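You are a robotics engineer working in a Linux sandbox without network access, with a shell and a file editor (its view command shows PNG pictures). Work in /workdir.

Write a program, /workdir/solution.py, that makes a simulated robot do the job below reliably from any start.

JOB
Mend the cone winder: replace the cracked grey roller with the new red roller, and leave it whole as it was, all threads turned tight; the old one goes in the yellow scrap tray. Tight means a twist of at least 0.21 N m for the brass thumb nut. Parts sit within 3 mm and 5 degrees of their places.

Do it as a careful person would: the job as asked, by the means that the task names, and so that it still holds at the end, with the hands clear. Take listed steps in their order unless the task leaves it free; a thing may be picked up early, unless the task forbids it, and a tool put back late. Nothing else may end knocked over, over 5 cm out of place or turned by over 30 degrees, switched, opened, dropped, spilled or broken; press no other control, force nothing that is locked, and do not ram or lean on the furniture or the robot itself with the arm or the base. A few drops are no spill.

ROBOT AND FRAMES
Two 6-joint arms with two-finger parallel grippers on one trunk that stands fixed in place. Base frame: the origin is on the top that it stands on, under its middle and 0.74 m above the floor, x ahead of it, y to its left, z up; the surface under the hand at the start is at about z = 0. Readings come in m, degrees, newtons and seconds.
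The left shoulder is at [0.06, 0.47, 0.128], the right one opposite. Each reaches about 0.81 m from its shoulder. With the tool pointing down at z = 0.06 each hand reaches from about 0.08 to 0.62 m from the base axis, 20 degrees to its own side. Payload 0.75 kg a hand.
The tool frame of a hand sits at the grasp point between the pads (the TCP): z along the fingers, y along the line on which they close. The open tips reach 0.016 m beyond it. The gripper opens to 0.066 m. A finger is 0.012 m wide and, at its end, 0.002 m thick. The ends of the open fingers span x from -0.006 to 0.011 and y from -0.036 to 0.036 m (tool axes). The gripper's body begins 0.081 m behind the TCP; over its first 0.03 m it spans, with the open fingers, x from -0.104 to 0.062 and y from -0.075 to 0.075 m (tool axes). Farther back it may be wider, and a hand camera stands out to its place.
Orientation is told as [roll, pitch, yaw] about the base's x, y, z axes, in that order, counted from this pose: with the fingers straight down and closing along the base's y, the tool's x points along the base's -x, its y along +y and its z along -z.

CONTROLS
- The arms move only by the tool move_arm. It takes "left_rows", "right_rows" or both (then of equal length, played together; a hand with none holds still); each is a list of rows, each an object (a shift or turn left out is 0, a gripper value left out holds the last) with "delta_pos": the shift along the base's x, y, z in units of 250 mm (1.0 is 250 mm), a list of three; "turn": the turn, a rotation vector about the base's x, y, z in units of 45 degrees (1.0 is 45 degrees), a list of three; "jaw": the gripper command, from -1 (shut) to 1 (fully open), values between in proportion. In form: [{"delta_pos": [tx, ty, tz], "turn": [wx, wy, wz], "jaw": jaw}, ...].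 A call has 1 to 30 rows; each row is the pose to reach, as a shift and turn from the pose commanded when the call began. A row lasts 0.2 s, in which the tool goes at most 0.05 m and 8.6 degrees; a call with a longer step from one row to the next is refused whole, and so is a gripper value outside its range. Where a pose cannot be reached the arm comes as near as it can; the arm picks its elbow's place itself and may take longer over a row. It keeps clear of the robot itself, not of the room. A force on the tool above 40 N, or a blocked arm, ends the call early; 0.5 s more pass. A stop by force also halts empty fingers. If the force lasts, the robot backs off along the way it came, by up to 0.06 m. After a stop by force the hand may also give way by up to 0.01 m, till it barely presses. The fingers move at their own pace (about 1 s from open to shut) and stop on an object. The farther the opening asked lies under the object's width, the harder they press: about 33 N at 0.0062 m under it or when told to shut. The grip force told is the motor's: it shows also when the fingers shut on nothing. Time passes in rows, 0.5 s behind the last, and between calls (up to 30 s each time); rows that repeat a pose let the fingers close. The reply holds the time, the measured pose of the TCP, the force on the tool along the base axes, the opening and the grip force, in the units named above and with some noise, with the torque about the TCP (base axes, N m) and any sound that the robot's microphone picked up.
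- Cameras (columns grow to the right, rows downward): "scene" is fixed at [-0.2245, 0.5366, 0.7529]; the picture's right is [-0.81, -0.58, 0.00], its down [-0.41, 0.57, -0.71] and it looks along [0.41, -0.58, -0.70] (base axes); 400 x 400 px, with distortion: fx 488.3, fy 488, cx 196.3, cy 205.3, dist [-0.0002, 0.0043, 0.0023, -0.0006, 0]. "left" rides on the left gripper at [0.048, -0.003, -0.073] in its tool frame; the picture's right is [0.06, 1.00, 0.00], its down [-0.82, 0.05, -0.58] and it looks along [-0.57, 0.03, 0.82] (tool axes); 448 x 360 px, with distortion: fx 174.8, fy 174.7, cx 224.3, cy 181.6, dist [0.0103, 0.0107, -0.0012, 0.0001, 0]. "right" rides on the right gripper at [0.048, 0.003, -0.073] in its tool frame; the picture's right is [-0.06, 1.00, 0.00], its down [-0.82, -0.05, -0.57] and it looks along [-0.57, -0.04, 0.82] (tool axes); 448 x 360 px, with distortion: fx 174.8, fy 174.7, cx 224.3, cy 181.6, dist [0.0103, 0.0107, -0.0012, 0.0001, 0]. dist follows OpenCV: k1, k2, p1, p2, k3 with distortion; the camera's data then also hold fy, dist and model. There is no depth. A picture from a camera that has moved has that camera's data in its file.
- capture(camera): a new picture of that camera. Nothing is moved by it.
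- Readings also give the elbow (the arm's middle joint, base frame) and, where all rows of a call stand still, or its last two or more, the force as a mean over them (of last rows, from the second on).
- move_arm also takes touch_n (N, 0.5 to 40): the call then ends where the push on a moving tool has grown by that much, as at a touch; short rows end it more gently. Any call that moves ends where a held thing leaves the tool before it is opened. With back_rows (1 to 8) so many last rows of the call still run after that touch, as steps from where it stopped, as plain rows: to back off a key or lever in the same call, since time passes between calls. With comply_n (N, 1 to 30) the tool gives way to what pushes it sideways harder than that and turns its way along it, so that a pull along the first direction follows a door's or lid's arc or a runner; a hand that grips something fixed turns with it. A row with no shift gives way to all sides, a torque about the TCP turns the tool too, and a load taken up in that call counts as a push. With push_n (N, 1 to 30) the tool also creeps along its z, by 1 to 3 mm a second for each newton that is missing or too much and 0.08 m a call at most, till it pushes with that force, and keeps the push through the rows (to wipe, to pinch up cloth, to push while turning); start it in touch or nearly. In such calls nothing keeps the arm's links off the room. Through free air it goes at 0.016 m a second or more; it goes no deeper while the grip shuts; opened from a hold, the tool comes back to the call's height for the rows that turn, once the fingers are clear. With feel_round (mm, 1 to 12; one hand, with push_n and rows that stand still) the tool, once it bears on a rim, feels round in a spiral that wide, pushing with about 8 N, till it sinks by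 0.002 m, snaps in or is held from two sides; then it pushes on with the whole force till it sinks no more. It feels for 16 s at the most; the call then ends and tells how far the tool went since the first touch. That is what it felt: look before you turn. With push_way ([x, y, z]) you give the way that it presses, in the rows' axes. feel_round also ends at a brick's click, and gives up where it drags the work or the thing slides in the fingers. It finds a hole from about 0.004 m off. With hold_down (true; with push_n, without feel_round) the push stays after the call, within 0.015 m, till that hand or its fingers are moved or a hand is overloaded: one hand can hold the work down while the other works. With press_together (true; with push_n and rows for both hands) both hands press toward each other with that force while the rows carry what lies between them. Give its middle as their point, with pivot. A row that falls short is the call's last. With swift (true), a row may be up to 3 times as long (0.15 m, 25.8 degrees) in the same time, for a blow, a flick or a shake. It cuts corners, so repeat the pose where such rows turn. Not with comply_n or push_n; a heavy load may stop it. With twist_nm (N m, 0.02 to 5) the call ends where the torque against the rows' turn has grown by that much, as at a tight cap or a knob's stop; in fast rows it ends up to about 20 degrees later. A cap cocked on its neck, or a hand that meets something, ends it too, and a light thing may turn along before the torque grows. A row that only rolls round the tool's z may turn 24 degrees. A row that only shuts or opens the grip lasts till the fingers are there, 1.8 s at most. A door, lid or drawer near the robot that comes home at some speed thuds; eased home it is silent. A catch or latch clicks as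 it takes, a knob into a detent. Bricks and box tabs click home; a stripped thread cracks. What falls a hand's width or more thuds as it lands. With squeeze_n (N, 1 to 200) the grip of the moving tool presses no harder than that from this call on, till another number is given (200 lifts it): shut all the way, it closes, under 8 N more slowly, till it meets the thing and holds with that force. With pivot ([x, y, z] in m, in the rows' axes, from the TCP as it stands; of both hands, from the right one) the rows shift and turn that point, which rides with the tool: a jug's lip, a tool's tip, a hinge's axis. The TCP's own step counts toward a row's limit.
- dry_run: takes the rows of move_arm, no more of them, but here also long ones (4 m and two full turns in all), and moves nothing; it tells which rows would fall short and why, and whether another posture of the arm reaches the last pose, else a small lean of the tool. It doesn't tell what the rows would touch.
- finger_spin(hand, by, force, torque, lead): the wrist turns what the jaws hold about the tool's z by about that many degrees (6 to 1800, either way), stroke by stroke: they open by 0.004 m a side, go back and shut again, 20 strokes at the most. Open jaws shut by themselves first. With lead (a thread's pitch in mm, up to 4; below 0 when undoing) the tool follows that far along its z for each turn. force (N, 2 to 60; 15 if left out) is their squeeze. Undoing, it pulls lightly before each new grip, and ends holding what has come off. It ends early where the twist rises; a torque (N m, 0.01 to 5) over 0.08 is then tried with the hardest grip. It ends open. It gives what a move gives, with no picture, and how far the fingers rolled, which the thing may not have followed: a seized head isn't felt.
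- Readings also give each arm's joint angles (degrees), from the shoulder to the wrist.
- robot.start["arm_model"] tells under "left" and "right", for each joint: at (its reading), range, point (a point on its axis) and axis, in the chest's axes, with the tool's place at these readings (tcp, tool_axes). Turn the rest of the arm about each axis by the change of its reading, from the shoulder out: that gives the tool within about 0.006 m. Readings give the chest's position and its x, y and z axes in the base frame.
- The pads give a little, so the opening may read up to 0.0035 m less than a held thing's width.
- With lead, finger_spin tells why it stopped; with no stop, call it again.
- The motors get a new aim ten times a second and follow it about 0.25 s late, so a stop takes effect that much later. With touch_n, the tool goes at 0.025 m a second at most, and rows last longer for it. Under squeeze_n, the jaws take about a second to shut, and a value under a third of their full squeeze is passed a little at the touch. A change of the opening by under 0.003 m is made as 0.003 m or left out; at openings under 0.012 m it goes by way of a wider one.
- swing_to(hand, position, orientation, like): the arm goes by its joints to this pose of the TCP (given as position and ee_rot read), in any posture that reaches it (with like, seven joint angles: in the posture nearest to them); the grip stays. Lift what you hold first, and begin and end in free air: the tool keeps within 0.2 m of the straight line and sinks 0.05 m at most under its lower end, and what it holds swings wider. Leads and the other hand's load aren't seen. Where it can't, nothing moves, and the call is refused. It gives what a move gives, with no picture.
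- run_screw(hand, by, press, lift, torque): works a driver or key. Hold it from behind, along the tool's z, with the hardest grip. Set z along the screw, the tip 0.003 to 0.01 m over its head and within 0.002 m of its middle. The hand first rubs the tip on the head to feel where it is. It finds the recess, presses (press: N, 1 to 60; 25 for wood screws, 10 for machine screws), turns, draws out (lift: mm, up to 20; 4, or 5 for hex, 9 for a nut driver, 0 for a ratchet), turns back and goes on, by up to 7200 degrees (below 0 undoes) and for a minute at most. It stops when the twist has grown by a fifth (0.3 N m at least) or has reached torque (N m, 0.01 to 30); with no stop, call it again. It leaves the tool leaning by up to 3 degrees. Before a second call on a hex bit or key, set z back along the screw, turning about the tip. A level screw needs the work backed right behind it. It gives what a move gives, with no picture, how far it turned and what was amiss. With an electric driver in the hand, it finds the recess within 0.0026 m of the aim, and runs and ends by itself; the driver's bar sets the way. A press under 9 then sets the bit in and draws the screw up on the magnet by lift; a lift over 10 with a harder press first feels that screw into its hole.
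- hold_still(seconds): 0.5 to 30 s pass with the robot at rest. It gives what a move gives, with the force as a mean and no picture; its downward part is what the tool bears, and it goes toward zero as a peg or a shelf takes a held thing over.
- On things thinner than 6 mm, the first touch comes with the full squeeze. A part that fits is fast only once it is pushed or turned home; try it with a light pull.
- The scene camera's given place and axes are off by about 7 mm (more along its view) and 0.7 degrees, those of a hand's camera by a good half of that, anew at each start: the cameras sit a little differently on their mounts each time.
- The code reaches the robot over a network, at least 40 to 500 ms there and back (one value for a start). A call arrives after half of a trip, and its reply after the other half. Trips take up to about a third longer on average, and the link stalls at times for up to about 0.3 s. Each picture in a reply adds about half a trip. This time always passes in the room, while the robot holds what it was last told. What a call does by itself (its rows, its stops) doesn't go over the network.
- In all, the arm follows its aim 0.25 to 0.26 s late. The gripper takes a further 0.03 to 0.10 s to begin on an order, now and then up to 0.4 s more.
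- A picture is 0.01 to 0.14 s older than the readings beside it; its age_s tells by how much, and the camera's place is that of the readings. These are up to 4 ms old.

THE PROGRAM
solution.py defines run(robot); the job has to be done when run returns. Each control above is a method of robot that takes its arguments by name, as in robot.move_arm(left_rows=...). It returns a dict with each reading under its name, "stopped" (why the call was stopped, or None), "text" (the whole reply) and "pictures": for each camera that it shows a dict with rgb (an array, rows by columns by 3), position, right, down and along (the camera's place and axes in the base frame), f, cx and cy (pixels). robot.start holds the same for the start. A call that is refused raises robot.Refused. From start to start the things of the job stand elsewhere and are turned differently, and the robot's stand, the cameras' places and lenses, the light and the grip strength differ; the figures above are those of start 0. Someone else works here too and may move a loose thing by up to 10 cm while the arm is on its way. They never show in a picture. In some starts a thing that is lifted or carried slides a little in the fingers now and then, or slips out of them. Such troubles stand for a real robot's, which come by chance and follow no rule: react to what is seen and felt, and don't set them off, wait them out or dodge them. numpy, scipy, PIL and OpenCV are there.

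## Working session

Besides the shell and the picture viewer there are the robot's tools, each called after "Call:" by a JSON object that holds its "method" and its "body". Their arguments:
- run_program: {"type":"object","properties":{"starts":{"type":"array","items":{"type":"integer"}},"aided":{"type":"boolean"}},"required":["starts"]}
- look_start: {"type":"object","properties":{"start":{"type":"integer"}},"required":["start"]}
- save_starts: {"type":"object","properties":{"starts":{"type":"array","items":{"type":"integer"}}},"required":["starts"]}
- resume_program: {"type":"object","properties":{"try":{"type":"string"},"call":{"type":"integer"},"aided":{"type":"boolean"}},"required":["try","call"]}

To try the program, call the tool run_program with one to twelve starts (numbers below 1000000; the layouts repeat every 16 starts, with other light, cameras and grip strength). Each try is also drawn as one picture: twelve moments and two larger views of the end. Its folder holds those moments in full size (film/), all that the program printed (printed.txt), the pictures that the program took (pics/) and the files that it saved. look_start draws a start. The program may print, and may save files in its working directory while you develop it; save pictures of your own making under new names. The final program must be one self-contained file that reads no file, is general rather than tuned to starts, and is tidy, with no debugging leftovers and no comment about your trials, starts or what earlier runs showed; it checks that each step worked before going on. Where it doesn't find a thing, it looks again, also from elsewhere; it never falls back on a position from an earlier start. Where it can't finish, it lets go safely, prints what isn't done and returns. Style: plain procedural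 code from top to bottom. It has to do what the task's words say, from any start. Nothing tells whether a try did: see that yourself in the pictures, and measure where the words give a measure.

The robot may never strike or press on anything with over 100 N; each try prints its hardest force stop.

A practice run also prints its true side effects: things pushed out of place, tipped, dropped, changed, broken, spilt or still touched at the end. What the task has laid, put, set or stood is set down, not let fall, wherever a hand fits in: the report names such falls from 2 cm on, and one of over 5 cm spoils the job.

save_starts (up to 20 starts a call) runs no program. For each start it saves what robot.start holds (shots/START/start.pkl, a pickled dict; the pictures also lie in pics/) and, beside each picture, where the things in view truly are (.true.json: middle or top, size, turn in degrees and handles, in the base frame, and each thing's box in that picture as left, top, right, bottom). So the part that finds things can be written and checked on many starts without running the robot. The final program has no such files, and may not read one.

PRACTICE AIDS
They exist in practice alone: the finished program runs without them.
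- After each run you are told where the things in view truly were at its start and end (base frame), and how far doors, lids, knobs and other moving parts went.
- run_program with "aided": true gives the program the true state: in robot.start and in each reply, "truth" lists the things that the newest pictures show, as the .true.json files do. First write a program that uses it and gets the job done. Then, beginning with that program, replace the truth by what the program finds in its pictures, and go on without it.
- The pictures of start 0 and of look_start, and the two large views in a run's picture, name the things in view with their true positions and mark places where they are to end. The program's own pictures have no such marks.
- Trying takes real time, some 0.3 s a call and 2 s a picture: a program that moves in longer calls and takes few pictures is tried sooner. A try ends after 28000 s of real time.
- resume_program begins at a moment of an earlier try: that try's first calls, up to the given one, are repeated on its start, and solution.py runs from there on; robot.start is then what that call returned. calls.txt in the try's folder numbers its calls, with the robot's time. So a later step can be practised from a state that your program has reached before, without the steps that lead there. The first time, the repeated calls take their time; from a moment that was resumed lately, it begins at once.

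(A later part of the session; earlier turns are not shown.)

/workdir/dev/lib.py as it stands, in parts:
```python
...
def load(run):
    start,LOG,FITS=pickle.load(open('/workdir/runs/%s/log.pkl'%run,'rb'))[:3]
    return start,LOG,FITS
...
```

Call:
{"method": "run_program", "body": {"starts": [32,33,34,35,36,37,38,39]}}

```text
start 32: the program ran to its end; ended at 2239 s after 1125 calls; force stops 0; side effects: none; picture: runs/057_start32/film.png
truly, at the start (base frame, m): blue winder base middle [0.163, 0.037, 0.052], turned -79.0 degrees; crank wheel middle [0.155, 0.082, 0.043], turned -79.0 degrees; new red roller middle [0.213, -0.262, 0.03], turned -116.0 degrees; bridge bar middle [0.169, 0.01, 0.044], turned -79.0 degrees; cream winding core middle [0.169, 0.01, 0.099], turned -79.0 degrees; brass thumb nut middle [0.122, 0.002, 0.055], turned -79.0 degrees; brass thumb nut middle [0.215, 0.019, 0.055], turned -79.0 degrees; cracked grey roller middle [0.169, 0.01, 0.042], turned -79.0 degrees; scrap top [0.159, 0.291, 0.004], turned -92.0 degrees; cone winder leaflet middle [0.43, -0.08, 0.133], turned -85.0 degrees; yellow scrap tray middle [0.159, 0.291, 0.013], turned -92.0 degrees; spares board middle [0.213, -0.262, 0.003], turned -116.0 degrees
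truly, at the end (base frame, m): blue winder base middle [0.162, 0.031, 0.052], turned -79.0 degrees; crank wheel middle [0.154, 0.076, 0.043], turned -80.0 degrees; new red roller middle [0.167, 0.004, 0.042], turned -105.0 degrees; bridge bar middle [0.167, 0.004, 0.044], turned -79.0 degrees; cream winding core middle [0.166, 0.004, 0.099], turned -80.0 degrees; brass thumb nut middle [0.12, -0.004, 0.055], turned 128.0 degrees; brass thumb nut middle [0.213, 0.013, 0.055], turned 147.0 degrees; cracked grey roller middle [0.157, 0.291, 0.028], turned 27.0 degrees; scrap top [0.16, 0.29, 0.004], turned -92.0 degrees; yellow scrap tray middle [0.16, 0.29, 0.013], turned -92.0 degrees; spares board middle [0.213, -0.262, 0.003], turned -116.0 degrees; cone winder leaflet middle [0.43, -0.08, 0.133], turned -85.0 degrees
 471    XX look: the bar is not to be seen in the hand
Trouble: the bar is not to be seen in the hand.
The far nut is tight: the wrist read 0.41 N m.
The near nut is tight: the wrist read 0.48 N m.
The winder is mended.
cpu 25.0 calls 1125 pics 134

start 33: the program ran to its end; ended at 2292 s after 1117 calls; force stops 0; side effects: none; picture: runs/057_start33/film.png
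truly, at the start (base frame, m): blue winder base middle [0.139, -0.036, 0.052], turned -95.0 degrees; crank wheel middle [0.143, 0.009, 0.043], turned -95.0 degrees; new red roller middle [0.174, -0.286, 0.03], turned -99.0 degrees; bridge bar middle [0.136, -0.064, 0.044], turned -95.0 degrees; cream winding core middle [0.136, -0.064, 0.099], turned -95.0 degrees; brass thumb nut middle [0.089, -0.06, 0.055], turned -95.0 degrees; brass thumb nut middle [0.183, -0.068, 0.055], turned -95.0 degrees; cracked grey roller middle [0.136, -0.064, 0.042], turned -95.0 degrees; scrap top [0.175, 0.286, 0.004], turned -82.0 degrees; cone winder leaflet middle [0.43, -0.048, 0.133], turned -100.0 degrees; spares board middle [0.174, -0.286, 0.003], turned -99.0 degrees; yellow scrap tray middle [0.175, 0.286, 0.013], turned -82.0 degrees
truly, at the end (base frame, m): blue winder base middle [0.139, -0.04, 0.052], turned -96.0 degrees; crank wheel middle [0.144, 0.004, 0.043], turned -96.0 degrees; new red roller middle [0.136, -0.068, 0.042], turned -107.0 degrees; bridge bar middle [0.136, -0.068, 0.044], turned -96.0 degrees; cream winding core middle [0.135, -0.068, 0.099], turned -96.0 degrees; brass thumb nut middle [0.089, -0.063, 0.055], turned 124.0 degrees; brass thumb nut middle [0.182, -0.073, 0.055], turned 126.0 degrees; cracked grey roller middle [0.173, 0.287, 0.028], turned 17.0 degrees; scrap top [0.175, 0.286, 0.004], turned -82.0 degrees; yellow scrap tray middle [0.175, 0.286, 0.013], turned -82.0 degrees; spares board middle [0.174, -0.287, 0.003], turned -99.0 degrees; blue towel middle [0.29, 0.516, 0.026], its own corners [[0.234, 0.43, 0.009], [0.267, 0.485, 0.001], [0.325, 0.6, 0.001], [0.23, 0.48, 0.014]], 16% lying open; cone winder leaflet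 middle [0.43, -0.048, 0.133], turned -100.0 degrees
The far nut is tight: the wrist read 0.46 N m.
The near nut is tight: the wrist read 0.42 N m.
The winder is mended.
cpu 24.3 calls 1117 pics 133

start 34: the program ran to its end; ended at 2080 s after 1113 calls; force stops 0; side effects: none; picture: runs/057_start34/film.png
truly, at the start (base frame, m): blue winder base middle [0.175, -0.07, 0.052], turned -71.0 degrees; crank wheel middle [0.161, -0.028, 0.043], turned -71.0 degrees; new red roller middle [0.112, -0.291, 0.03], turned -78.0 degrees; bridge bar middle [0.184, -0.096, 0.044], turned -71.0 degrees; cream winding core middle [0.184, -0.096, 0.099], turned -71.0 degrees; brass thumb nut middle [0.139, -0.112, 0.055], turned -71.0 degrees; brass thumb nut middle [0.228, -0.081, 0.055], turned -71.0 degrees; cracked grey roller middle [0.184, -0.096, 0.042], turned -71.0 degrees; scrap top [0.104, 0.259, 0.004], turned -129.0 degrees; blue towel middle [0.29, 0.516, 0.026], its own corners [[0.234, 0.43, 0.009], [0.267, 0.485, 0.001], [0.325, 0.6, 0.001], [0.23, 0.48, 0.014]], 16% lying open; cone winder leaflet middle [0.434, -0.06, 0.133], turned -84.0 degrees; spares board middle [0.112, -0.291, 0.003], turned -78.0 degrees; yellow scrap tray middle [0.104, 0.259, 0.013], turned -129.0 degrees
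truly, at the end (base frame, m): blue winder base middle [0.172, -0.077, 0.052], turned -72.0 degrees; crank wheel middle [0.158, -0.034, 0.043], turned -72.0 degrees; new red roller middle [0.181, -0.103, 0.042], turned -59.0 degrees; bridge bar middle [0.181, -0.102, 0.044], turned -72.0 degrees; cream winding core middle [0.18, -0.103, 0.099], turned -72.0 degrees; brass thumb nut middle [0.136, -0.118, 0.055], turned 136.0 degrees; brass thumb nut middle [0.225, -0.089, 0.055], turned 115.0 degrees; cracked grey roller middle [0.101, 0.259, 0.028], turned 17.0 degrees; scrap top [0.104, 0.259, 0.004], turned -129.0 degrees; blue towel middle [0.29, 0.516, 0.026], its own corners [[0.234, 0.43, 0.009], [0.267, 0.485, 0.001], [0.325, 0.6, 0.001], [0.23, 0.48, 0.014]], 16% lying open; spares board middle [0.112, -0.291, 0.003], turned -78.0 degrees; yellow scrap tray middle [0.104, 0.259, 0.013], turned -129.0 degrees; cone winder leaflet middle [0.434, -0.06, 0.133], turned -84.0 degrees
The far nut is tight: the wrist read 0.43 N m.
The near nut is tight: the wrist read 0.43 N m.
The winder is mended.
cpu 25.1 calls 1113 pics 137

start 35: the program ran to its end; ended at 2423 s after 1362 calls; force stops 1, the hardest at 40 N; side effects: none; picture: runs/057_start35/film.png
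truly, at the start (base frame, m): blue winder base middle [0.145, -0.065, 0.052], turned -82.0 degrees; crank wheel middle [0.139, -0.02, 0.043], turned -82.0 degrees; new red roller middle [0.142, -0.282, 0.03], turned -106.0 degrees; bridge bar middle [0.149, -0.092, 0.044], turned -82.0 degrees; cream winding core middle [0.149, -0.092, 0.099], turned -82.0 degrees; brass thumb nut middle [0.102, -0.098, 0.055], turned -82.0 degrees; brass thumb nut middle [0.195, -0.086, 0.055], turned -82.0 degrees; cracked grey roller middle [0.149, -0.092, 0.042], turned -82.0 degrees; scrap top [0.109, 0.284, 0.004], turned -77.0 degrees; blue towel middle [0.29, 0.516, 0.026], its own corners [[0.234, 0.43, 0.009], [0.267, 0.485, 0.001], [0.325, 0.6, 0.001], [0.23, 0.48, 0.014]], 16% lying open; spares board middle [0.142, -0.282, 0.003], turned -106.0 degrees; yellow scrap tray middle [0.109, 0.284, 0.013], turned -77.0 degrees
truly, at the end (base frame, m): blue winder base middle [0.145, -0.069, 0.052], turned -84.0 degrees; crank wheel middle [0.14, -0.024, 0.043], turned -84.0 degrees; new red roller middle [0.147, -0.096, 0.042], turned -106.0 degrees; bridge bar middle [0.147, -0.095, 0.044], turned -84.0 degrees; cream winding core middle [0.147, -0.096, 0.099], turned -83.0 degrees; brass thumb nut middle [0.101, -0.101, 0.055], turned -12.0 degrees; brass thumb nut middle [0.194, -0.091, 0.055], turned 38.0 degrees; cracked grey roller middle [0.109, 0.285, 0.028], turned 10.0 degrees; scrap top [0.109, 0.284, 0.004], turned -77.0 degrees; blue towel middle [0.29, 0.516, 0.026], its own corners [[0.234, 0.43, 0.009], [0.267, 0.485, 0.001], [0.325, 0.6, 0.001], [0.23, 0.48, 0.014]], 16% lying open; spares board middle [0.142, -0.282, 0.003], turned -106.0 degrees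; yellow scrap tray middle [0.109, 0.284, 0.013], turned -77.0 degrees; cone winder leaflet middle [0.427, 0.015, 0.133], turned -81.0 degrees
 398    !! move_arm t=778.9 stopped=stopped in row 4 (right hand): the held thing left the tool; the commanded pose is now the measured one stopped in
 398    XX draw_off: the near nut slipped
Trouble: the near nut slipped.
 419   !! move_arm t=807.6 stopped=stopped in row 14 (right hand): the force on the tool passed its limit at 40 N (the readings are from after the sto
 419   XX unscrew: the near nut does not turn
Trouble: the near nut does not turn.
 549   XX take_off: the grey roller sticks
Trouble: the grey roller sticks.
 665   XX put_on: the red roller does not go down
Trouble: the red roller does not go down.
 704   XX put_on: the red roller does not go down
Trouble: the red roller does not go down.
The far nut is tight: the wrist read 0.40 N m.
The near nut is tight: the wrist read 0.47 N m.
1355  XX refit: the core does not sit in its place
Trouble: the core does not sit in its place.
The winder is mended.
cpu 30.0 calls 1362 pics 189

start 36: the program ran to its end; ended at 2938 s after 1436 calls; force stops 0; side effects: none; picture: runs/057_start36/film.png
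truly, at the start (base frame, m): blue winder base middle [0.18, 0.004, 0.052], turned -93.0 degrees; crank wheel middle [0.182, 0.049, 0.043], turned -93.0 degrees; new red roller middle [0.122, -0.272, 0.03], turned -127.0 degrees; bridge bar middle [0.178, -0.024, 0.044], turned -93.0 degrees; cream winding core middle [0.178, -0.024, 0.099], turned -93.0 degrees; brass thumb nut middle [0.131, -0.021, 0.055], turned -93.0 degrees; brass thumb nut middle [0.225, -0.026, 0.055], turned -93.0 degrees; cracked grey roller middle [0.178, -0.024, 0.042], turned -93.0 degrees; scrap top [0.156, 0.265, 0.004], turned -122.0 degrees; cone winder leaflet middle [0.438, -0.067, 0.133], turned -99.0 degrees; yellow scrap tray middle [0.156, 0.265, 0.013], turned -122.0 degrees; spares board middle [0.122, -0.272, 0.003], turned -127.0 degrees
truly, at the end (base frame, m): blue winder base middle [0.177, -0.002, 0.052], turned -94.0 degrees; crank wheel middle [0.18, 0.043, 0.043], turned -94.0 degrees; new red roller middle [0.176, -0.029, 0.042], turned -130.0 degrees; bridge bar middle [0.175, -0.028, 0.044], turned -94.0 degrees; cream winding core middle [0.175, -0.03, 0.099], turned -93.0 degrees; brass thumb nut middle [0.129, -0.026, 0.055], turned 130.0 degrees; brass thumb nut middle [0.222, -0.032, 0.055], turned 129.0 degrees; cracked grey roller middle [0.157, 0.264, 0.028], turned 13.0 degrees; scrap top [0.156, 0.265, 0.004], turned -122.0 degrees; yellow scrap tray middle [0.156, 0.265, 0.013], turned -122.0 degrees; spares board middle [0.121, -0.272, 0.003], turned -127.0 degrees; blue towel middle [0.29, 0.566, 0.026], its own corners [[0.234, 0.48, 0.009], [0.267, 0.535, 0.001], [0.325, 0.65, 0.001], [0.23, 0.53, 0.014]], 16% lying open; cone winder leaflet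 middle [0.438, -0.067, 0.133], turned -99.0 degrees
The far nut is tight: the wrist read 0.52 N m.
The near nut is tight: the wrist read 0.42 N m.
1361    XX pass_tip: the core does not go on
Trouble: the core does not go on.
1367   XX look: the core is not to be seen in the hand
Trouble: the core is not to be seen in the hand.
1369  XX look: the core is not to be seen in the hand
The winder is mended.
cpu 33.4 calls 1436 pics 184

start 37: the program ran to its end; ended at 2177 s after 1140 calls; force stops 0; side effects: none; picture: runs/057_start37/film.png
truly, at the start (base frame, m): blue winder base middle [0.158, 0.001, 0.052], turned -75.0 degrees; crank wheel middle [0.146, 0.045, 0.043], turned -75.0 degrees; new red roller middle [0.165, -0.223, 0.03], turned -112.0 degrees; bridge bar middle [0.165, -0.025, 0.044], turned -75.0 degrees; cream winding core middle [0.165, -0.025, 0.099], turned -75.0 degrees; brass thumb nut middle [0.119, -0.037, 0.055], turned -75.0 degrees; brass thumb nut middle [0.21, -0.013, 0.055], turned -75.0 degrees; cracked grey roller middle [0.165, -0.025, 0.042], turned -75.0 degrees; scrap top [0.123, 0.271, 0.004], turned -84.0 degrees; cone winder leaflet middle [0.416, -0.078, 0.133], turned -78.0 degrees; spares board middle [0.165, -0.223, 0.003], turned -112.0 degrees; yellow scrap tray middle [0.123, 0.271, 0.013], turned -84.0 degrees
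truly, at the end (base frame, m): blue winder base middle [0.155, -0.01, 0.052], turned -73.0 degrees; crank wheel middle [0.141, 0.033, 0.043], turned -74.0 degrees; new red roller middle [0.163, -0.037, 0.042], turned -95.0 degrees; bridge bar middle [0.162, -0.037, 0.044], turned -73.0 degrees; cream winding core middle [0.163, -0.036, 0.099], turned -73.0 degrees; brass thumb nut middle [0.118, -0.05, 0.055], turned 129.0 degrees; brass thumb nut middle [0.208, -0.023, 0.055], turned 140.0 degrees; cracked grey roller middle [0.12, 0.272, 0.028], turned 24.0 degrees; scrap top [0.123, 0.271, 0.004], turned -84.0 degrees; yellow scrap tray middle [0.123, 0.271, 0.013], turned -84.0 degrees; spares board middle [0.164, -0.223, 0.003], turned -112.0 degrees; cone winder leaflet middle [0.416, -0.078, 0.133], turned -78.0 degrees
The far nut is tight: the wrist read 0.41 N m.
The near nut is tight: the wrist read 0.55 N m.
The winder is mended.
cpu 25.8 calls 1140 pics 141

start 38: the program ran to its end; ended at 2320 s after 1168 calls; force stops 0; side effects: none; picture: runs/057_start38/film.png
truly, at the start (base frame, m): blue winder base middle [0.145, -0.085, 0.052], turned -82.0 degrees; crank wheel middle [0.139, -0.04, 0.043], turned -82.0 degrees; new red roller middle [0.038, -0.288, 0.03], turned -92.0 degrees; bridge bar middle [0.149, -0.112, 0.044], turned -82.0 degrees; cream winding core middle [0.149, -0.112, 0.099], turned -82.0 degrees; brass thumb nut middle [0.102, -0.118, 0.055], turned -82.0 degrees; brass thumb nut middle [0.195, -0.106, 0.055], turned -82.0 degrees; cracked grey roller middle [0.149, -0.112, 0.042], turned -82.0 degrees; scrap top [0.039, 0.25, 0.004], turned -85.0 degrees; cone winder leaflet middle [0.373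, -0.115, 0.133], turned -87.0 degrees; blue towel middle [0.24, 0.516, 0.026], its own corners [[0.184, 0.43, 0.009], [0.217, 0.485, 0.001], [0.275, 0.6, 0.001], [0.18, 0.48, 0.014]], 16% lying open; spares board middle [0.038, -0.288, 0.003], turned -92.0 degrees
truly, at the end (base frame, m): blue winder base middle [0.144, -0.087, 0.052], turned -83.0 degrees; crank wheel middle [0.139, -0.042, 0.043], turned -83.0 degrees; new red roller middle [0.148, -0.114, 0.042], turned -83.0 degrees; bridge bar middle [0.148, -0.115, 0.044], turned -83.0 degrees; cream winding core middle [0.148, -0.114, 0.099], turned -83.0 degrees; brass thumb nut middle [0.101, -0.12, 0.055], turned 124.0 degrees; brass thumb nut middle [0.195, -0.108, 0.055], turned 142.0 degrees; cracked grey roller middle [0.041, 0.251, 0.028], turned -14.0 degrees; scrap top [0.039, 0.25, 0.004], turned -85.0 degrees; blue towel middle [0.24, 0.516, 0.026], its own corners [[0.184, 0.43, 0.009], [0.217, 0.485, 0.001], [0.275, 0.6, 0.001], [0.18, 0.48, 0.014]], 16% lying open; spares board middle [0.039, -0.288, 0.003], turned -92.0 degrees; yellow scrap tray middle [0.039, 0.25, 0.013], turned -85.0 degrees; cone winder leaflet middle [0.373, -0.115, 0.133], turned -87.0 degrees
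 458   !! move_arm t=947.2 stopped=stopped in row 19 (right hand): the held thing left the tool; the commanded pose is now the measured one stopped in
 458   XX go_over: the bar slipped
Trouble: the bar slipped.
The far nut is tight: the wrist read 0.51 N m.
The near nut is tight: the wrist read 0.53 N m.
The winder is mended.
cpu 27.6 calls 1168 pics 146

start 39: the program ran to its end; ended at 2029 s after 1115 calls; force stops 0; side effects: none; picture: runs/057_start39/film.png
truly, at the start (base frame, m): blue winder base middle [0.169, -0.115, 0.052], turned -109.0 degrees; crank wheel middle [0.184, -0.072, 0.043], turned -109.0 degrees; new red roller middle [0.204, -0.368, 0.03], turned -69.0 degrees; bridge bar middle [0.16, -0.141, 0.044], turned -109.0 degrees; cream winding core middle [0.16, -0.141, 0.099], turned -109.0 degrees; brass thumb nut middle [0.116, -0.125, 0.055], turned -109.0 degrees; brass thumb nut middle [0.205, -0.156, 0.055], turned -109.0 degrees; cracked grey roller middle [0.16, -0.141, 0.042], turned -109.0 degrees; scrap top [0.158, 0.228, 0.004], turned -114.0 degrees; blue towel middle [0.29, 0.466, 0.026], its own corners [[0.234, 0.38, 0.009], [0.267, 0.435, 0.001], [0.325, 0.55, 0.001], [0.23, 0.43, 0.014]], 16% lying open; spares board middle [0.204, -0.368, 0.003], turned -69.0 degrees; cone winder leaflet middle [0.435, -0.155, 0.133], turned -97.0 degrees; yellow scrap tray middle [0.158, 0.228, 0.013], turned -114.0 degrees
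truly, at the end (base frame, m): blue winder base middle [0.169, -0.118, 0.052], turned -110.0 degrees; crank wheel middle [0.184, -0.076, 0.043], turned -109.0 degrees; new red roller middle [0.159, -0.144, 0.042], turned -89.0 degrees; bridge bar middle [0.159, -0.143, 0.044], turned -109.0 degrees; cream winding core middle [0.159, -0.144, 0.099], turned -108.0 degrees; brass thumb nut middle [0.115, -0.128, 0.055], turned 78.0 degrees; brass thumb nut middle [0.204, -0.16, 0.055], turned 115.0 degrees; cracked grey roller middle [0.154, 0.226, 0.028], turned -8.0 degrees; scrap top [0.158, 0.228, 0.004], turned -114.0 degrees; spares board middle [0.204, -0.368, 0.003], turned -69.0 degrees; blue towel middle [0.29, 0.466, 0.026], its own corners [[0.234, 0.38, 0.009], [0.267, 0.435, 0.001], [0.325, 0.55, 0.001], [0.23, 0.43, 0.014]], 16% lying open; yellow scrap tray middle [0.158, 0.228, 0.013], turned -114.0 degrees; cone winder leaflet middle [0.435, -0.155, 0.133], turned -97.0 degrees
 446   !! move_arm t=860.7 stopped=stopped in row 6 (right hand): the held thing left the tool; the commanded pose is now the measured one stopped in 
 446   XX set_down: the bar slipped
Trouble: the bar slipped.
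The far nut is tight: the wrist read 0.46 N m.
The near nut is tight: the wrist read 0.46 N m.
The winder is mended.
cpu 25.1 calls 1115 pics 142
```

```bash
cd /workdir && grep -n "survey" runs/057_start3[2-9]/trace.txt | cut -c1-220; awk '$1>=385 && $1<=425' runs/057_start35/trace.txt | cut -c1-200
```

```text
runs/057_start32/trace.txt:3:  22  survey True right mount [-0.8 -1.2 -0.1 | -0.1 0.0 -0.0] zeros [-0.   -0.8   0.7  -1.32 -0.85 -2.26] shares [0.88, 0.89, 0.85, 0.93, 0.92, 0.95, 0.88, 0.89]
runs/057_start32/trace.txt:137: 508  survey True left mount [5.6 -3.2 -6.8 | -0.2 -0.1 -0.0] zeros [-0.   -0.89  0.35 -0.36 -1.9  -0.07] shares [0.95, 0.94, 0.94, 0.96, 0.95, 0.98, 0.96, 0.92]
runs/057_start33/trace.txt:3:  22  survey True right mount [1.1 -1.4 0.7 | -0.2 0.3 -0.0] zeros [-0.   -0.03  0.36 -1.24 -0.26 -0.77] shares [0.89, 0.94, 0.85, 0.9, 0.93, 0.93, 0.86, 0.91]
runs/057_start33/trace.txt:130: 512  survey True left mount [0.2 -0.8 -0.7 | 0.3 -0.0 0.1] zeros [-0.   -0.3   0.1   3.52  0.67 -0.42] shares [0.95, 0.95, 0.93, 0.97, 0.95, 0.96, 0.95, 0.94]
runs/057_start34/trace.txt:3:  22  survey True right mount [3.1 3.4 -3.4 | -0.3 0.3 -0.0] zeros [-0.   -0.12  0.25 -2.55 -1.06  1.21] shares [0.87, 0.89, 0.86, 0.96, 0.89, 0.88, 0.86, 0.9]
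runs/057_start34/trace.txt:133: 476  survey True left mount [1.7 1.2 -2.5 | -0.0 0.3 -0.0] zeros [-0.   -0.64  0.46 -1.56  1.03  1.39] shares [0.92, 0.91, 0.94, 0.95, 0.96, 0.94, 0.96, 0.94]
runs/057_start35/trace.txt:3:  23  survey True right mount [-1.9 -1.5 -0.1 | 0.3 -0.3 0.0] zeros [ 0.   -0.46 -0.34  5.08 -1.93 -0.09] shares [0.86, 0.9, 0.89, 0.91, 0.89, 0.9, 0.87, 0.89]
runs/057_start35/trace.txt:164: 533  survey True left mount [-8.4 -1.5 6.5 | -0.4 0.1 -0.1] zeros [-0.   -0.78  0.39  1.16  0.31 -1.16] shares [0.93, 0.94, 0.93, 0.96, 0.94, 0.94, 0.96, 0.91]
runs/057_start36/trace.txt:3:  22  survey True right mount [-5.7 5.0 6.2 | -0.1 0.3 0.1] zeros [-0.   -0.22 -0.04 -3.04 -0.25 -0.97] shares [0.86, 0.81, 0.85, 0.86, 0.88, 0.87, 0.88, 0.89]
runs/057_start36/trace.txt:131: 526  survey True left mount [2.0 1.9 -4.4 | -0.0 0.3 -0.1] zeros [ 0.   -0.97  0.43  2.92 -0.08  0.05] shares [0.94, 0.95, 0.93, 0.94, 0.89, 0.95, 0.97, 0.92]
runs/057_start37/trace.txt:3:  22  survey True right mount [-3.1 1.8 0.4 | 0.0 0.0 -0.0] zeros [-0.   -0.73  0.5   1.97  0.28 -1.72] shares [0.89, 0.92, 0.82, 0.92, 0.89, 0.93, 0.89, 0.89]
runs/057_start37/trace.txt:145: 492  survey True left mount [0.7 -2.7 -3.3 | 0.1 -0.3 -0.2] zeros [ 0.   -0.89  0.59  3.06 -2.87  3.82] shares [0.95, 0.92, 0.94, 0.97, 0.92, 0.96, 0.95, 0.92]
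runs/057_start38/trace.txt:3:  22  survey True right mount [2.0 0.8 4.4 | 0.0 -0.1 -0.0] zeros [ 0.   -0.38  0.6   2.84  0.73 -2.37] shares [0.86, 0.89, 0.92, 0.91, 0.89, 0.88, 0.87, 0.86]
runs/057_start38/trace.txt:150: 511  survey True left mount [-2.9 0.6 1.8 | -0.1 0.2 -0.1] zeros [ 0.   -0.47 -0.    2.37  0.2   1.75] shares [0.94, 0.91, 0.91, 0.95, 0.95, 0.94, 0.96, 0.94]
runs/057_start39/trace.txt:3:  22  survey True right mount [-8.6 -0.8 9.0 | -0.2 0.1 0.1] zeros [-0.   -0.39 -0.07 -1.35 -0.62  4.99] shares [0.9, 0.92, 0.83, 0.87, 0.93, 0.91, 0.89, 0.91]
runs/057_start39/trace.txt:148: 500  survey True left mount [-0.8 2.9 -3.7 | -0.0 -0.0 0.1] zeros [-0.   -1.28  0.49 -0.26 -0.69 -2.95] shares [0.9, 0.92, 0.91, 0.94, 0.71, 0.81, 0.94, 0.94]
 387   roll True [-0.0 0.5 5.1 | 0.3 -0.4 45.1] w 25.0 F [0 0 0] b 0.0 Tz -0.03
 391   look f141 0.78/114 W [146.9 -87.8 1.3 | -0.1 0.1 -80.8] held 0.87/61 grip [0.8 -0.4 1.2 | -0.3 0.0 -0.0] seat [-1.0 -0.4 5.1 | -0.2 0.0 -0.6]
 391   draw_off 
 398    !! move_arm t=778.9 stopped=stopped in row 4 (right hand): the held thing left the tool; the commanded pose is now the measured one stopped in row 4 (right hand): the held thing left the tool;
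 398    slide False [0.5 -2.3 -1.0 | 0.1 0.1 -0.2] w 0.0 F [0 2 1] b 0.0 Tz -0.05
 398    XX draw_off: the near nut slipped
 398 recover ['near nut']
 402  look f142 0.80/202 W [146.1 -88.2 0.3 | 0.2 0.2 -80.8]
 404  look f143 0.80/222 W [146.2 -88.2 0.4 | 0.1 0.2 -80.8]
 404  seat near nut f149 0.80/63 [0.3 -0.4 5.7 | -2.0 -1.9 -0.7]
 404 park ['near nut']
 404  unscrew ['near nut']
 406   look f150 0.95/261 W [146.0 -88.0 0.2 | 0.1 0.2 -80.8]
 408   look f151 0.84/194 W [146.2 -88.1 0.3 | 0.1 0.1 -81.0]
 412   slide True [0.6 0.4 1.1 | -0.2 0.0 -0.2] w 42.0 F [1 2 7] b 0.0 Tz 0.01
 419   !! move_arm t=807.6 stopped=stopped in row 14 (right hand): the force on the tool passed its limit at 40 N (the readings are from after the stop); the commanded pose is now the measured one sto
 419   roll False [-13.1 -7.1 5.6 | -0.6 2.4 33.0] w 12.2 F [0 0 3] b 0.0 Tz 0.06
 419   XX unscrew: the near nut does not turn
 419 recover ['near nut']
 423  look f152 0.69/170 W [146.5 -86.3 0.4 | 0.1 0.3 -81.0]
 425  look f153 0.83/231 W [146.5 -86.3 0.4 | 0.2 0.3 -81.0]
 425  seat near nut f159 0.86/69 [-0.3 0.0 6.3 | -1.0 0.1 -0.9]
 425 park ['near nut']
 425  unscrew ['near nut']
```

```bash
cd /workdir && awk '$1>=528 && $1<=730' runs/057_start35/trace.txt | cut -c1-190
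```

```text
 533  survey True left mount [-8.4 -1.5 6.5 | -0.4 0.1 -0.1] zeros [-0.   -0.78  0.39  1.16  0.31 -1.16] shares [0.93, 0.94, 0.93, 0.96, 0.94, 0.94, 0.96, 0.91]
 533 scrap ['grey roller']
 535  take_off ['grey roller']
 537   look f207 0.99/297 W [141.7 -93.8 1.2 | 0.1 0.4 -82.3]
 539   look f208 1.00/218 W [141.8 -93.6 1.3 | 0.4 0.2 -82.4]
 543   slide True [1.0 0.3 0.4 | 0.2 0.1 0.0] w 31.0 F [ 1 -6  6] b 0.1 Tz 0.04
 546   settle True [0.2 0.2 0.7 | 0.2 -0.1 0.3]
 548   grip False f211 0.24/23 [-12.4 0.3 2.8 | 0.2 19.1 0.2]
 548   look f212 1.00/176 W [142.5 -93.6 1.6 | 0.2 -0.0 -82.2] held 0.24/23 grip [-12.4 0.3 2.8 | 0.2 19.1 0.2] seat [-1.9 -0.5 0.5 | -0.4 -0.8 -179.7]
 548   draw_off 
 549    slide False [-0.9 0.8 85.3 | -0.1 0.2 0.0] w 15.3 F [  0  -9 -15] b -7.0 Tz 0.00
 549   XX take_off: the grey roller sticks
 549 recover ['grey roller']
 549  draw_off 
 550   slide False [-0.7 1.0 79.1 | 0.2 0.0 0.1] w 15.3 F [  2 -10 -15] b -7.1 Tz 0.00
 554  look f213 1.00/258 W [141.6 -93.5 0.5 | 0.3 0.1 -82.5]
 556  look f214 1.00/285 W [141.5 -93.0 0.8 | 0.0 0.3 -82.4]
 556  seat grey roller f218 0.73/46 [0.3 0.1 -0.7 | -0.1 -0.0 -0.0]
 556 scrap ['grey roller']
 558  take_off ['grey roller']
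 560   look f225 1.00/294 W [141.5 -93.3 0.9 | 0.1 0.4 -82.4]
 562   look f226 1.00/217 W [141.9 -93.1 0.6 | 0.4 0.2 -82.4]
 567   slide True [0.3 0.2 -0.2 | 0.2 -0.0 -0.2] w 31.0 F [  2 -16   2] b 0.0 Tz 0.05
 567   settle True [0.3 0.2 -0.2 | 0.2 -0.0 -0.2]
 569   grip False f229 0.23/21 [-12.6 0.3 1.9 | 0.0 19.0 -0.2]
 569   look f230 1.00/178 W [142.3 -93.3 1.5 | 0.2 -0.0 -82.1] held 0.23/21 grip [-12.6 0.3 1.9 | 0.0 19.0 -0.2] seat [-0.0 -1.0 -1.5 | -0.0 -0.5 -180.0]
 569   draw_off 
 582    slide True [-0.1 0.2 -0.6 | 0.1 -0.0 -0.2] w 15.3 F [-2 22 -8] b 0.0 Tz 0.02
 583    look f232 1.00/191 W [141.4 -93.7 0.0 | 0.1 -0.0 -82.5] held 0.94/96 grip [-12.9 -0.1 2.8 | -0.3 19.3 -0.2] seat [0.7 -0.6 90.8 | 0.4 0.5 -179.4]
 584  carried at 33
 585  set_down ['grey roller']
 586   carried at 29
 592   slide False [-1.4 0.3 -9.1 | 0.2 0.2 -0.0] w 15.3 F [ 0 15  9] b 12.9 Tz -0.02
 597  in tray True
 597  retire 
 598 refit ['red roller']
 598  take_from_table ['red roller']
 598   locate ['red roller']
 598    close_in ['red roller']
 600     loose red roller [ 145 -277    5] 0 f236 0.91/77; red roller [ 145 -277    5] -1 f235 0.90/77 
 603     loose red roller [ 146 -276    6] 0 f266 0.89/88; red roller [ 146 -276    6] 0 f265 0.89/87 
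 606     loose red roller [ 146 -277    7] 0 f296 0.92/109; red roller [ 146 -277    7] -1 f295 0.92/108 
 611   slide True [0.6 -0.2 -0.5 | 0.1 0.1 -0.1] w 32.9 F [1 0 8] b 0.4 Tz -0.10
 614   settle True [-0.1 0.1 -0.2 | -0.1 -0.1 0.1]
 617  grip True f325 0.90/74 [0.9 -0.3 0.4 | 0.0 0.1 0.1]
 617  put_on 
 619   carried at 109
 620   look f327 1.00/146 W [146.1 -87.4 -0.3 | -0.1 -0.0 -81.1] held 0.99/80 grip [1.0 -0.5 0.6 | -0.3 -0.2 0.2] seat [0.3 -0.6 91.7 | -0.9 -0.3 0.0]
 620   pass_tip 
 623    slide True [1.4 0.4 0.8 | -0.1 -0.3 -0.2] w 14.7 F [ 3 12  7] b 2.9 Tz -0.04
 624    look f329 1.00/146 W [146.2 -87.6 -0.3 | 0.0 0.0 -81.2] held 0.98/79 grip [1.0 -0.5 0.7 | -0.3 -0.2 0.2] seat [0.1 1.4 83.3 | 0.3 -0.2 0.2]
 632    settle True [-0.5 -0.2 -0.4 | -0.3 0.2 0.1]
 633    dip 10.4 -> [-0.5 -0.1 83.3 | 0.2 0.4 -0.1] w 14.7 F [ -3 -16  11] b 16.7 Tz -0.01
 634    look f331 1.00/155 W [146.0 -87.4 -0.2 | -0.1 -0.0 -81.2] held 1.00/81 grip [0.9 -0.5 0.7 | -0.2 0.0 0.2] seat [-0.9 -0.1 83.2 | 0.2 0.6 -0.1]
 634    slide True [-0.2 0.9 0.8 | 0.6 -0.1 0.1] w 14.7 F [ -3 -16  11] b 16.7 Tz -0.01
 635    look f333 1.00/155 W [145.9 -87.3 -0.2 | -0.1 -0.0 -81.1] held 1.00/81 grip [0.9 -0.4 0.7 | -0.2 0.0 0.2] seat [-1.0 -0.1 83.2 | 0.2 0.6 -0.2]
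 643    settle True [0.2 0.5 -2.5 | 0.6 -0.3 0.1]
 644    dip 12.5 -> [-0.3 0.9 83.3 | 0.9 1.3 -0.1] w 14.7 F [ -3 -14  12] b 16.5 Tz -0.02
 645    look f335 1.00/158 W [145.8 -87.5 -0.1 | -0.0 -0.0 -81.1] held 1.00/81 grip [0.8 -0.4 0.8 | -0.1 0.1 0.2] seat [-0.3 0.7 83.3 | 1.0 1.3 -0.2]
 645    slide True [0.7 0.4 0.7 | 1.4 -0.8 0.2] w 14.7 F [ -3 -14  12] b 16.5 Tz -0.02
 646    look f337 1.00/159 W [145.8 -87.4 -0.0 | -0.0 -0.0 -81.1] held 1.00/81 grip [0.8 -0.4 0.8 | -0.1 0.1 0.2] seat [-0.3 0.7 83.2 | 1.0 1.3 -0.1]
 653    settle True [0.2 0.0 0.5 | 0.5 -0.1 -0.1]
 654    dip 9.5 -> [-0.7 0.3 72.2 | 0.9 1.9 0.1] w 14.5 F [ -3 -12  -4] b 0.0 Tz 0.01
 655    look f339 1.00/169 W [146.1 -87.3 -0.1 | -0.1 -0.0 -81.0] held 0.99/80 grip [3.1 -0.9 0.7 | -0.8 -3.4 0.2] seat [1.4 0.2 72.0 | 0.2 -1.7 0.0]
 662   slide False [-0.0 -1.3 -41.9 | -0.3 0.0 -0.0] w 14.5 F [ 3 10 10] b 7.0 Tz -0.13
 663   look f341 1.00/160 W [146.4 -87.3 0.4 | 0.0 -0.0 -81.3] held 0.93/75 grip [3.2 -1.0 0.7 | -1.0 -3.7 0.2] seat [1.5 -0.0 37.4 | -0.2 -0.6 0.3]
 664   slide False [0.1 -1.2 -36.4 | -0.3 0.1 0.1] w 14.5 F [ 1  9 10] b 6.4 Tz -0.02
 665   look f343 1.00/162 W [146.1 -87.3 0.4 | 0.0 -0.0 -81.2] held 0.89/72 grip [3.2 -1.0 0.7 | -1.0 -3.7 0.2] seat [1.0 -0.3 32.4 | -0.2 -0.3 -0.1]
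 665   XX put_on: the red roller does not go down
 665 recover ['red roller']
 665  draw_off 
 673   slide True [0.5 0.1 0.4 | -0.0 0.0 0.1] w 14.4 F [-1 -8 -8] b 0.0 Tz 0.02
 674   look f345 1.00/171 W [145.8 -87.2 -0.5 | -0.0 -0.0 -81.0] held 0.87/68 grip [3.3 -1.0 0.9 | -1.1 -4.1 0.2] seat [0.1 0.2 88.6 | -0.2 -0.4 -0.4]
 675  carried at 109
 676  look f347 1.00/154 W [145.8 -87.4 -0.5 | -0.0 -0.0 -81.1] held 0.79/62 grip [3.4 -1.0 0.9 | -1.4 -4.1 0.2] seat [3.1 -1.3 92.7 | -1.1 -3.5 0.3]
 676 refit ['red roller']
 677  put_on 
 678   carried at 107
 679   look f350 1.00/170 W [146.3 -87.7 -0.4 | -0.0 -0.0 -81.0] held 0.85/66 grip [3.4 -1.0 0.9 | -1.2 -4.1 0.2] seat [-0.1 0.9 89.3 | 0.5 -0.0 -0.1]
 679   pass_tip 
 680    slide True [0.5 -0.1 -0.3 | 0.1 -0.2 0.1] w 14.4 F [1 3 5] b 0.0 Tz -0.01
 681    look f352 1.00/181 W [145.7 -87.3 -0.3 | -0.1 -0.0 -80.9] held 0.97/76 grip [3.3 -1.0 0.9 | -1.2 -4.1 0.2] seat [-0.4 0.1 84.2 | 0.2 0.1 -0.2]
 689    settle True [0.7 -0.2 -1.0 | 0.0 -0.1 -0.1]
 690    dip 11.0 -> [0.3 -0.3 74.3 | 0.4 1.3 0.1] w 14.4 F [-1 -5  3] b 0.8 Tz -0.01
 691    look f354 1.00/188 W [145.7 -87.2 -0.3 | -0.0 -0.0 -80.9] held 1.00/78 grip [4.0 -1.1 1.1 | -1.2 -5.2 0.2] seat [0.9 -0.5 74.4 | 0.3 0.2 0.1]
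 698   slide False [-0.5 -0.9 -40.9 | -0.3 0.2 0.1] w 14.4 F [ 3 13  8] b 6.5 Tz -0.06
 699   look f356 1.00/170 W [146.2 -87.6 0.4 | -0.0 -0.0 -81.2] held 0.99/75 grip [4.4 -1.0 1.1 | -1.1 -5.8 0.2] seat [1.6 -0.1 36.1 | -0.1 -0.8 0.2]
 703   slide False [0.4 -1.4 -19.5 | -0.4 0.0 -0.0] w 14.4 F [ 1  8 10] b 6.3 Tz -0.03
 704   grip True f359 0.67/52 [4.6 -0.9 0.9 | -1.0 -5.9 0.2]
 704   look f360 1.00/168 W [146.2 -87.4 0.6 | -0.0 -0.1 -81.2] held 0.67/52 grip [4.6 -0.9 0.9 | -1.0 -5.9 0.2] seat [1.4 0.2 15.2 | 0.0 -0.5 0.0]
 704   XX put_on: the red roller does not go down
 704 recover ['red roller']
 704  draw_off 
 714   slide True [0.2 0.6 0.5 | 0.0 0.1 0.0] w 14.4 F [-1 -8 -7] b 0.0 Tz 0.13
 715   look f362 1.00/172 W [145.9 -87.4 -0.5 | -0.0 0.0 -81.0] held 0.82/62 grip [4.4 -0.9 1.2 | -1.0 -5.9 0.2] seat [-0.6 0.1 88.9 | -0.1 0.1 -0.2]
 716  carried at 109
 717  look f364 0.99/155 W [145.7 -87.7 -0.4 | -0.0 -0.0 -81.1] held 0.75/58 grip [4.5 -1.0 0.9 | -1.1 -5.8 0.2] seat [3.6 -1.2 92.9 | -1.0 -5.4 0.4]
 717 refit ['red roller']
 718  put_on 
 719   carried at 107
 720   look f367 1.00/172 W [146.1 -87.4 -0.3 | -0.0 -0.0 -81.0] held 0.80/61 grip [4.4 -0.9 1.1 | -1.0 -5.9 0.2] seat [0.1 1.8 89.1 | 0.2 -0.1 0.1]
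 720   pass_tip 
 721    slide True [0.7 -0.6 -0.4 | 0.2 -0.2 -0.0] w 14.4 F [0 2 5] b 0.0 Tz -0.05
 722    look f369 0.99/174 W [145.9 -87.2 -0.2 | -0.0 -0.0 -80.9] held 0.86/65 grip [4.4 -0.9 1.2 | -0.9 -6.0 0.2] seat [0.5 0.5 84.4 | 0.4 0.2 -0.1]
 730    settle True [0.9 0.0 -1.3 | 0.3 -0.1 -0.0]
```

```bash
cd /workdir && cat dev/pic.py | head -40; python3 - <<'E'
import pickle,numpy as np
np.set_printoptions(precision=3,suppress=True,linewidth=200)
d=pickle.load(open('runs/057_start35/log.pkl','rb'))
L=d[1]
for i in range(386,432):
    n,k,r=L[i]
    if n=='move_arm':
        rows=k['right_rows']
        print(i+1,len(rows),{a:b for a,b in k.items() if a!='right_rows'},'jaw',round(rows[-1]['jaw'],2),'d',np.array(rows[-1].get('delta_pos',[0,0,0]))*250,'t',np.array(rows[-1].get('turn',[0,0,0]))*45,'->',r['clock'],np.array(r['right_position'])*1e3,r['right_ee_rot'],'w',r['right_gripper_width'],r['right_grasp_force'],r['right_contact_force'],(r['stopped'] or '')[:60], [l for l in r['text'].split('\n') if 'sound' in l or 'heard' in l])
    else: print(i+1,n)
E
```

```text
# pic.py RUN call... : raw pictures (turned 180) side by side
exec(open('/workdir/dev/lib.py').read())
st,LOG,F=load(sys.argv[1]);ps=[]
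for c in map(int,sys.argv[2:]):
    while LOG[c-1][0]!='capture': c+=1
    im=np.ascontiguousarray(list(LOG[c-1][2]['pictures'].values())[0]['rgb'][::-1,::-1,::-1]);cv2.putText(im,str(c),(3,14),0,0.5,(255,0,255));ps.append(im)
grid(ps,min(3,len(ps)))
387 15 {} jaw -1.0 d [-0.076  0.998 -0.361] t [-7.594  2.531 89.832] -> 763.7 [ 114.4 -104.9   73.5] [-5.2, -0.6, 56.4] w 0.025 33.3 [0.3, 0.5, 0.2]  []
388 1 {} jaw 0.07 d [0 0 0] t [0 0 0] -> 764.7 [ 114.1 -105.4   73.6] [-5.2, -0.4, 56.3] w 0.0349 0.0 [-0.5, -5.4, -2.3]  []
389 9 {} jaw 0.07 d [1.124 0.623 0.472] t [  3.817  -1.007 -45.343] -> 767.0 [ 114.1 -105.3   73.6] [-3.3, -3.6, 11.4] w 0.0349 0.1 [-0.9, -0.4, -0.1]  []
390 1 {'squeeze_n': 200} jaw -1.0 d [0 0 0] t [0 0 0] -> 768.0 [ 114.1 -105.2   73.7] [-3.3, -3.6, 11.0] w 0.025 32.8 [-0.3, -5.4, 0.5]  []
391 capture
392 5 {} jaw -1.0 d [1.523 1.724 5.069] t [0.088 0.102 0.049] -> 769.7 [ 114.6 -104.5   76.5] [-3.5, -3.6, 11.0] w 0.025 33.3 [-2.4, -10.3, -4.4]  []
393 4 {} jaw -1.0 d [0.129 0.093 2.787] t [-0.338 -0.013 -0.077] -> 771.1 [ 114.8 -104.3   78.4] [-3.7, -3.5, 11.0] w 0.025 32.8 [-1.0, -6.8, -6.0]  []
394 5 {} jaw -1.0 d [-0.339 -2.28   5.162] t [ 1.268 -0.087 -0.159] -> 772.6 [ 114.7 -104.5   80.1] [-3.4, -3.4, 11.0] w 0.025 33.5 [1.3, 14.9, -1.0]  []
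395 4 {} jaw -1.0 d [-0.94   2.433 -1.866] t [-1.166 -0.062  0.144] -> 774.0 [ 114.8 -104.2   82.8] [-3.6, -3.6, 10.9] w 0.025 33.0 [-0.2, -9.0, -5.2]  []
396 6 {} jaw -1.0 d [ 1.017 -2.509  5.409] t [1.145 0.042 0.025] -> 775.8 [ 114.9 -104.8   83.4] [-3.4, -3.5, 10.9] w 0.025 33.7 [0.4, 16.2, -1.7]  []
397 4 {} jaw -1.0 d [-0.567  2.342 -2.727] t [-0.975 -0.062 -0.113] -> 777.2 [ 115.7 -104.6   83.8] [-3.4, -3.7, 10.9] w 0.025 32.6 [0.5, -6.2, -4.6]  []
398 4 {} jaw -1.0 d [-0.603  1.701  2.919] t [ 0.129  0.079 -0.029] -> 778.9 [ 114.8 -102.3   87.6] [-3.3, -3.8, 11.0] w 0.0 25.5 [0.4, 2.4, 1.3] stopped in row 4 (right hand): the held thing left the tool; []
399 1 {} jaw 0.28 d [0 0 0] t [0 0 0] -> 780.3 [ 114.8 -102.3   87.6] [-3.3, -3.8, 11.0] w 0.0421 0.0 [0.6, 3.0, 1.2]  []
400 6 {} jaw 0.28 d [ 1.065  2.775 41.908] t [ 2.184 -0.461 -0.552] -> 782.1 [ 115.7 -100.7  119.1] [-2.9, -4.2, 10.5] w 0.0421 0.1 [0.9, 0.0, -9.9]  []
401 4 {} jaw 0.28 d [ 1.342 -6.108 -7.8  ] t [-1.202  0.358  0.501] -> 783.4 [ 116.6 -103.9  115.4] [-3.3, -4.1, 10.9] w 0.0421 0.0 [1.8, 17.1, 0.5]  []
402 capture
403 1 {} jaw 1.0 d [0 0 0] t [0 0 0] -> 784.7 [ 116.6 -104.   115.5] [-3.3, -4.1, 10.9] w 0.066 0.1 [1.1, 11.2, -1.2]  []
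404 capture
405 4 {} jaw 1.0 d [-2.338 -2.006 -1.537] t [-0.66  -0.09   0.004] -> 786.3 [ 115.6 -104.6  115.8] [-3.3, -3.8, 10.8] w 0.066 0.0 [0.9, 13.1, -1.5]  []
406 capture
407 4 {} jaw 0.28 d [ -0.373  -0.434 -23.224] t [-1.687 -0.067  0.267] -> 787.8 [ 114.8 -106.6  103.4] [-3.8, -3.7, 11.1] w 0.042 0.0 [0.4, 1.7, 6.8]  []
408 capture
409 6 {} jaw 0.28 d [ 0.494  1.435 -7.369] t [ 0.303 -0.164 -0.034] -> 789.8 [ 115.3 -104.6   95.2] [-3.8, -4.0, 11.1] w 0.042 0.0 [0.6, 2.0, 7.1]  []
410 6 {} jaw 0.28 d [ 0.98  -0.686 -7.06 ] t [0.238 0.19  0.097] -> 791.6 [ 115.5 -105.7   88.2] [-3.6, -4.2, 11.2] w 0.042 0.1 [0.2, 1.6, 6.9]  []
411 6 {} jaw 0.28 d [-0.503  0.571 -7.083] t [0.034 0.382 0.055] -> 793.3 [ 115.6 -105.6   82. ] [-3.6, -3.9, 11.2] w 0.042 0.1 [0.7, 1.7, 7.5]  []
412 7 {} jaw 0.28 d [-2.179  0.631 -7.815] t [0.087 0.139 0.373] -> 795.3 [ 114.2 -105.4   73. ] [-3.3, -3.8, 11.6] w 0.042 0.1 [1.3, 2.4, 6.6]  []
413 9 {} jaw 0.28 d [2.414 2.564 7.054] t [  4.569  -1.807 -45.355] -> 797.7 [ 115.8 -105.7   73.1] [0.5, -5.3, -33.9] w 0.042 0.0 [0.7, -5.5, -3.1]  []
414 4 {} jaw 0.28 d [-2.593  0.675  0.102] t [0.326 0.274 0.422] -> 799.1 [ 113.8 -104.3   73.2] [0.7, -5.0, -33.8] w 0.042 0.1 [-0.3, 0.5, 1.1]  []
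415 4 {} jaw 0.28 d [ 1.065 -1.337  1.411] t [-0.217  0.139 -0.009] -> 800.5 [ 113.6 -104.3   73.2] [0.5, -4.8, -33.7] w 0.042 0.0 [0.2, 5.5, -1.2]  []
416 4 {} jaw 0.28 d [ 1.21  -0.511 -0.752] t [-0.355 -0.115 -0.292] -> 801.8 [ 113.9 -105.5   73.3] [0.3, -5.0, -33.8] w 0.042 0.2 [-0.8, -1.4, -3.4]  []
417 4 {} jaw 0.28 d [ 0.904  1.078 -0.303] t [ 0.335 -0.085  0.203] -> 803.2 [ 114.8 -105.1   73.6] [0.3, -4.9, -33.8] w 0.042 0.1 [-1.9, -9.4, -5.3]  []
418 1 {'squeeze_n': 200} jaw -1.0 d [0 0 0] t [0 0 0] -> 804.4 [ 115.3 -105.4   73.7] [0.3, -5.1, -33.8] w 0.025 33.2 [-1.3, 0.9, 0.0]  []
419 15 {} jaw -1.0 d [-0.65  -1.063 -0.65 ] t [-6.91   2.112 89.865] -> 807.6 [ 103.9 -113.6   74. ] [-4.8, 1.1, 44.2] w 0.0122 32.6 [-0.3, 0.0, 2.8] stopped in row 14 (right hand): the force on the tool passed []
420 1 {} jaw 0.28 d [0 0 0] t [0 0 0] -> 808.8 [ 103.5 -113.7   74.1] [-4.9, 1.1, 44.3] w 0.0418 0.0 [-0.4, -3.6, 0.3]  []
421 8 {} jaw 0.28 d [ 1.322  2.965 54.563] t [ 2.148 -0.538 -0.733] -> 811.1 [ 105.  -110.6  119. ] [-4.7, 0.3, 43.5] w 0.0418 0.0 [1.4, 4.5, -6.3]  []
422 12 {} jaw 0.28 d [ 12.081   6.694 -15.222] t [  1.467  -2.841 -33.056] -> 814.0 [ 116.5 -104.4  114.9] [-3.7, -4.5, 10.8] w 0.0418 0.0 [-2.1, -12.3, -2.4]  []
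423 capture
424 1 {} jaw 1.0 d [0 0 0] t [0 0 0] -> 815.3 [ 116.6 -103.9  115. ] [-3.6, -4.5, 10.4] w 0.0658 0.0 [-1.8, -8.3, 0.7]  []
425 capture
426 4 {} jaw 1.0 d [-0.65   1.211  1.403] t [0.374 0.358 0.361] -> 816.9 [ 116.7 -103.6  115.1] [-3.6, -4.6, 10.7] w 0.0658 0.1 [-0.7, -8.4, -0.2]  []
427 capture
428 4 {} jaw 0.28 d [ -1.479  -2.569 -14.668] t [-0.565  0.638  0.208] -> 818.4 [ 115.8 -102.8  106.1] [-3.4, -4.0, 10.8] w 0.0418 0.1 [0.1, 1.5, 6.2]  []
429 capture
430 6 {} jaw 0.28 d [-0.277 -1.01  -6.849] t [ 0.001 -0.097 -0.143] -> 820.3 [ 115.5 -104.    98.1] [-3.2, -4.0, 10.9] w 0.0418 0.0 [0.0, 3.9, 6.3]  []
431 6 {} jaw 0.28 d [ 0.018  0.226 -7.251] t [-0.324 -0.004  0.071] -> 822.1 [ 115.4 -103.2   92.5] [-3.5, -3.9, 10.9] w 0.0418 0.1 [-0.3, 1.8, 6.3]  []
432 6 {} jaw 0.28 d [ 0.988 -0.937 -6.736] t [ 0.054 -0.002  0.272] -> 823.8 [ 115.7 -104.3   85.3] [-3.5, -3.8, 11.0] w 0.0418 0.1 [-1.3, 3.0, 6.7]  []
```

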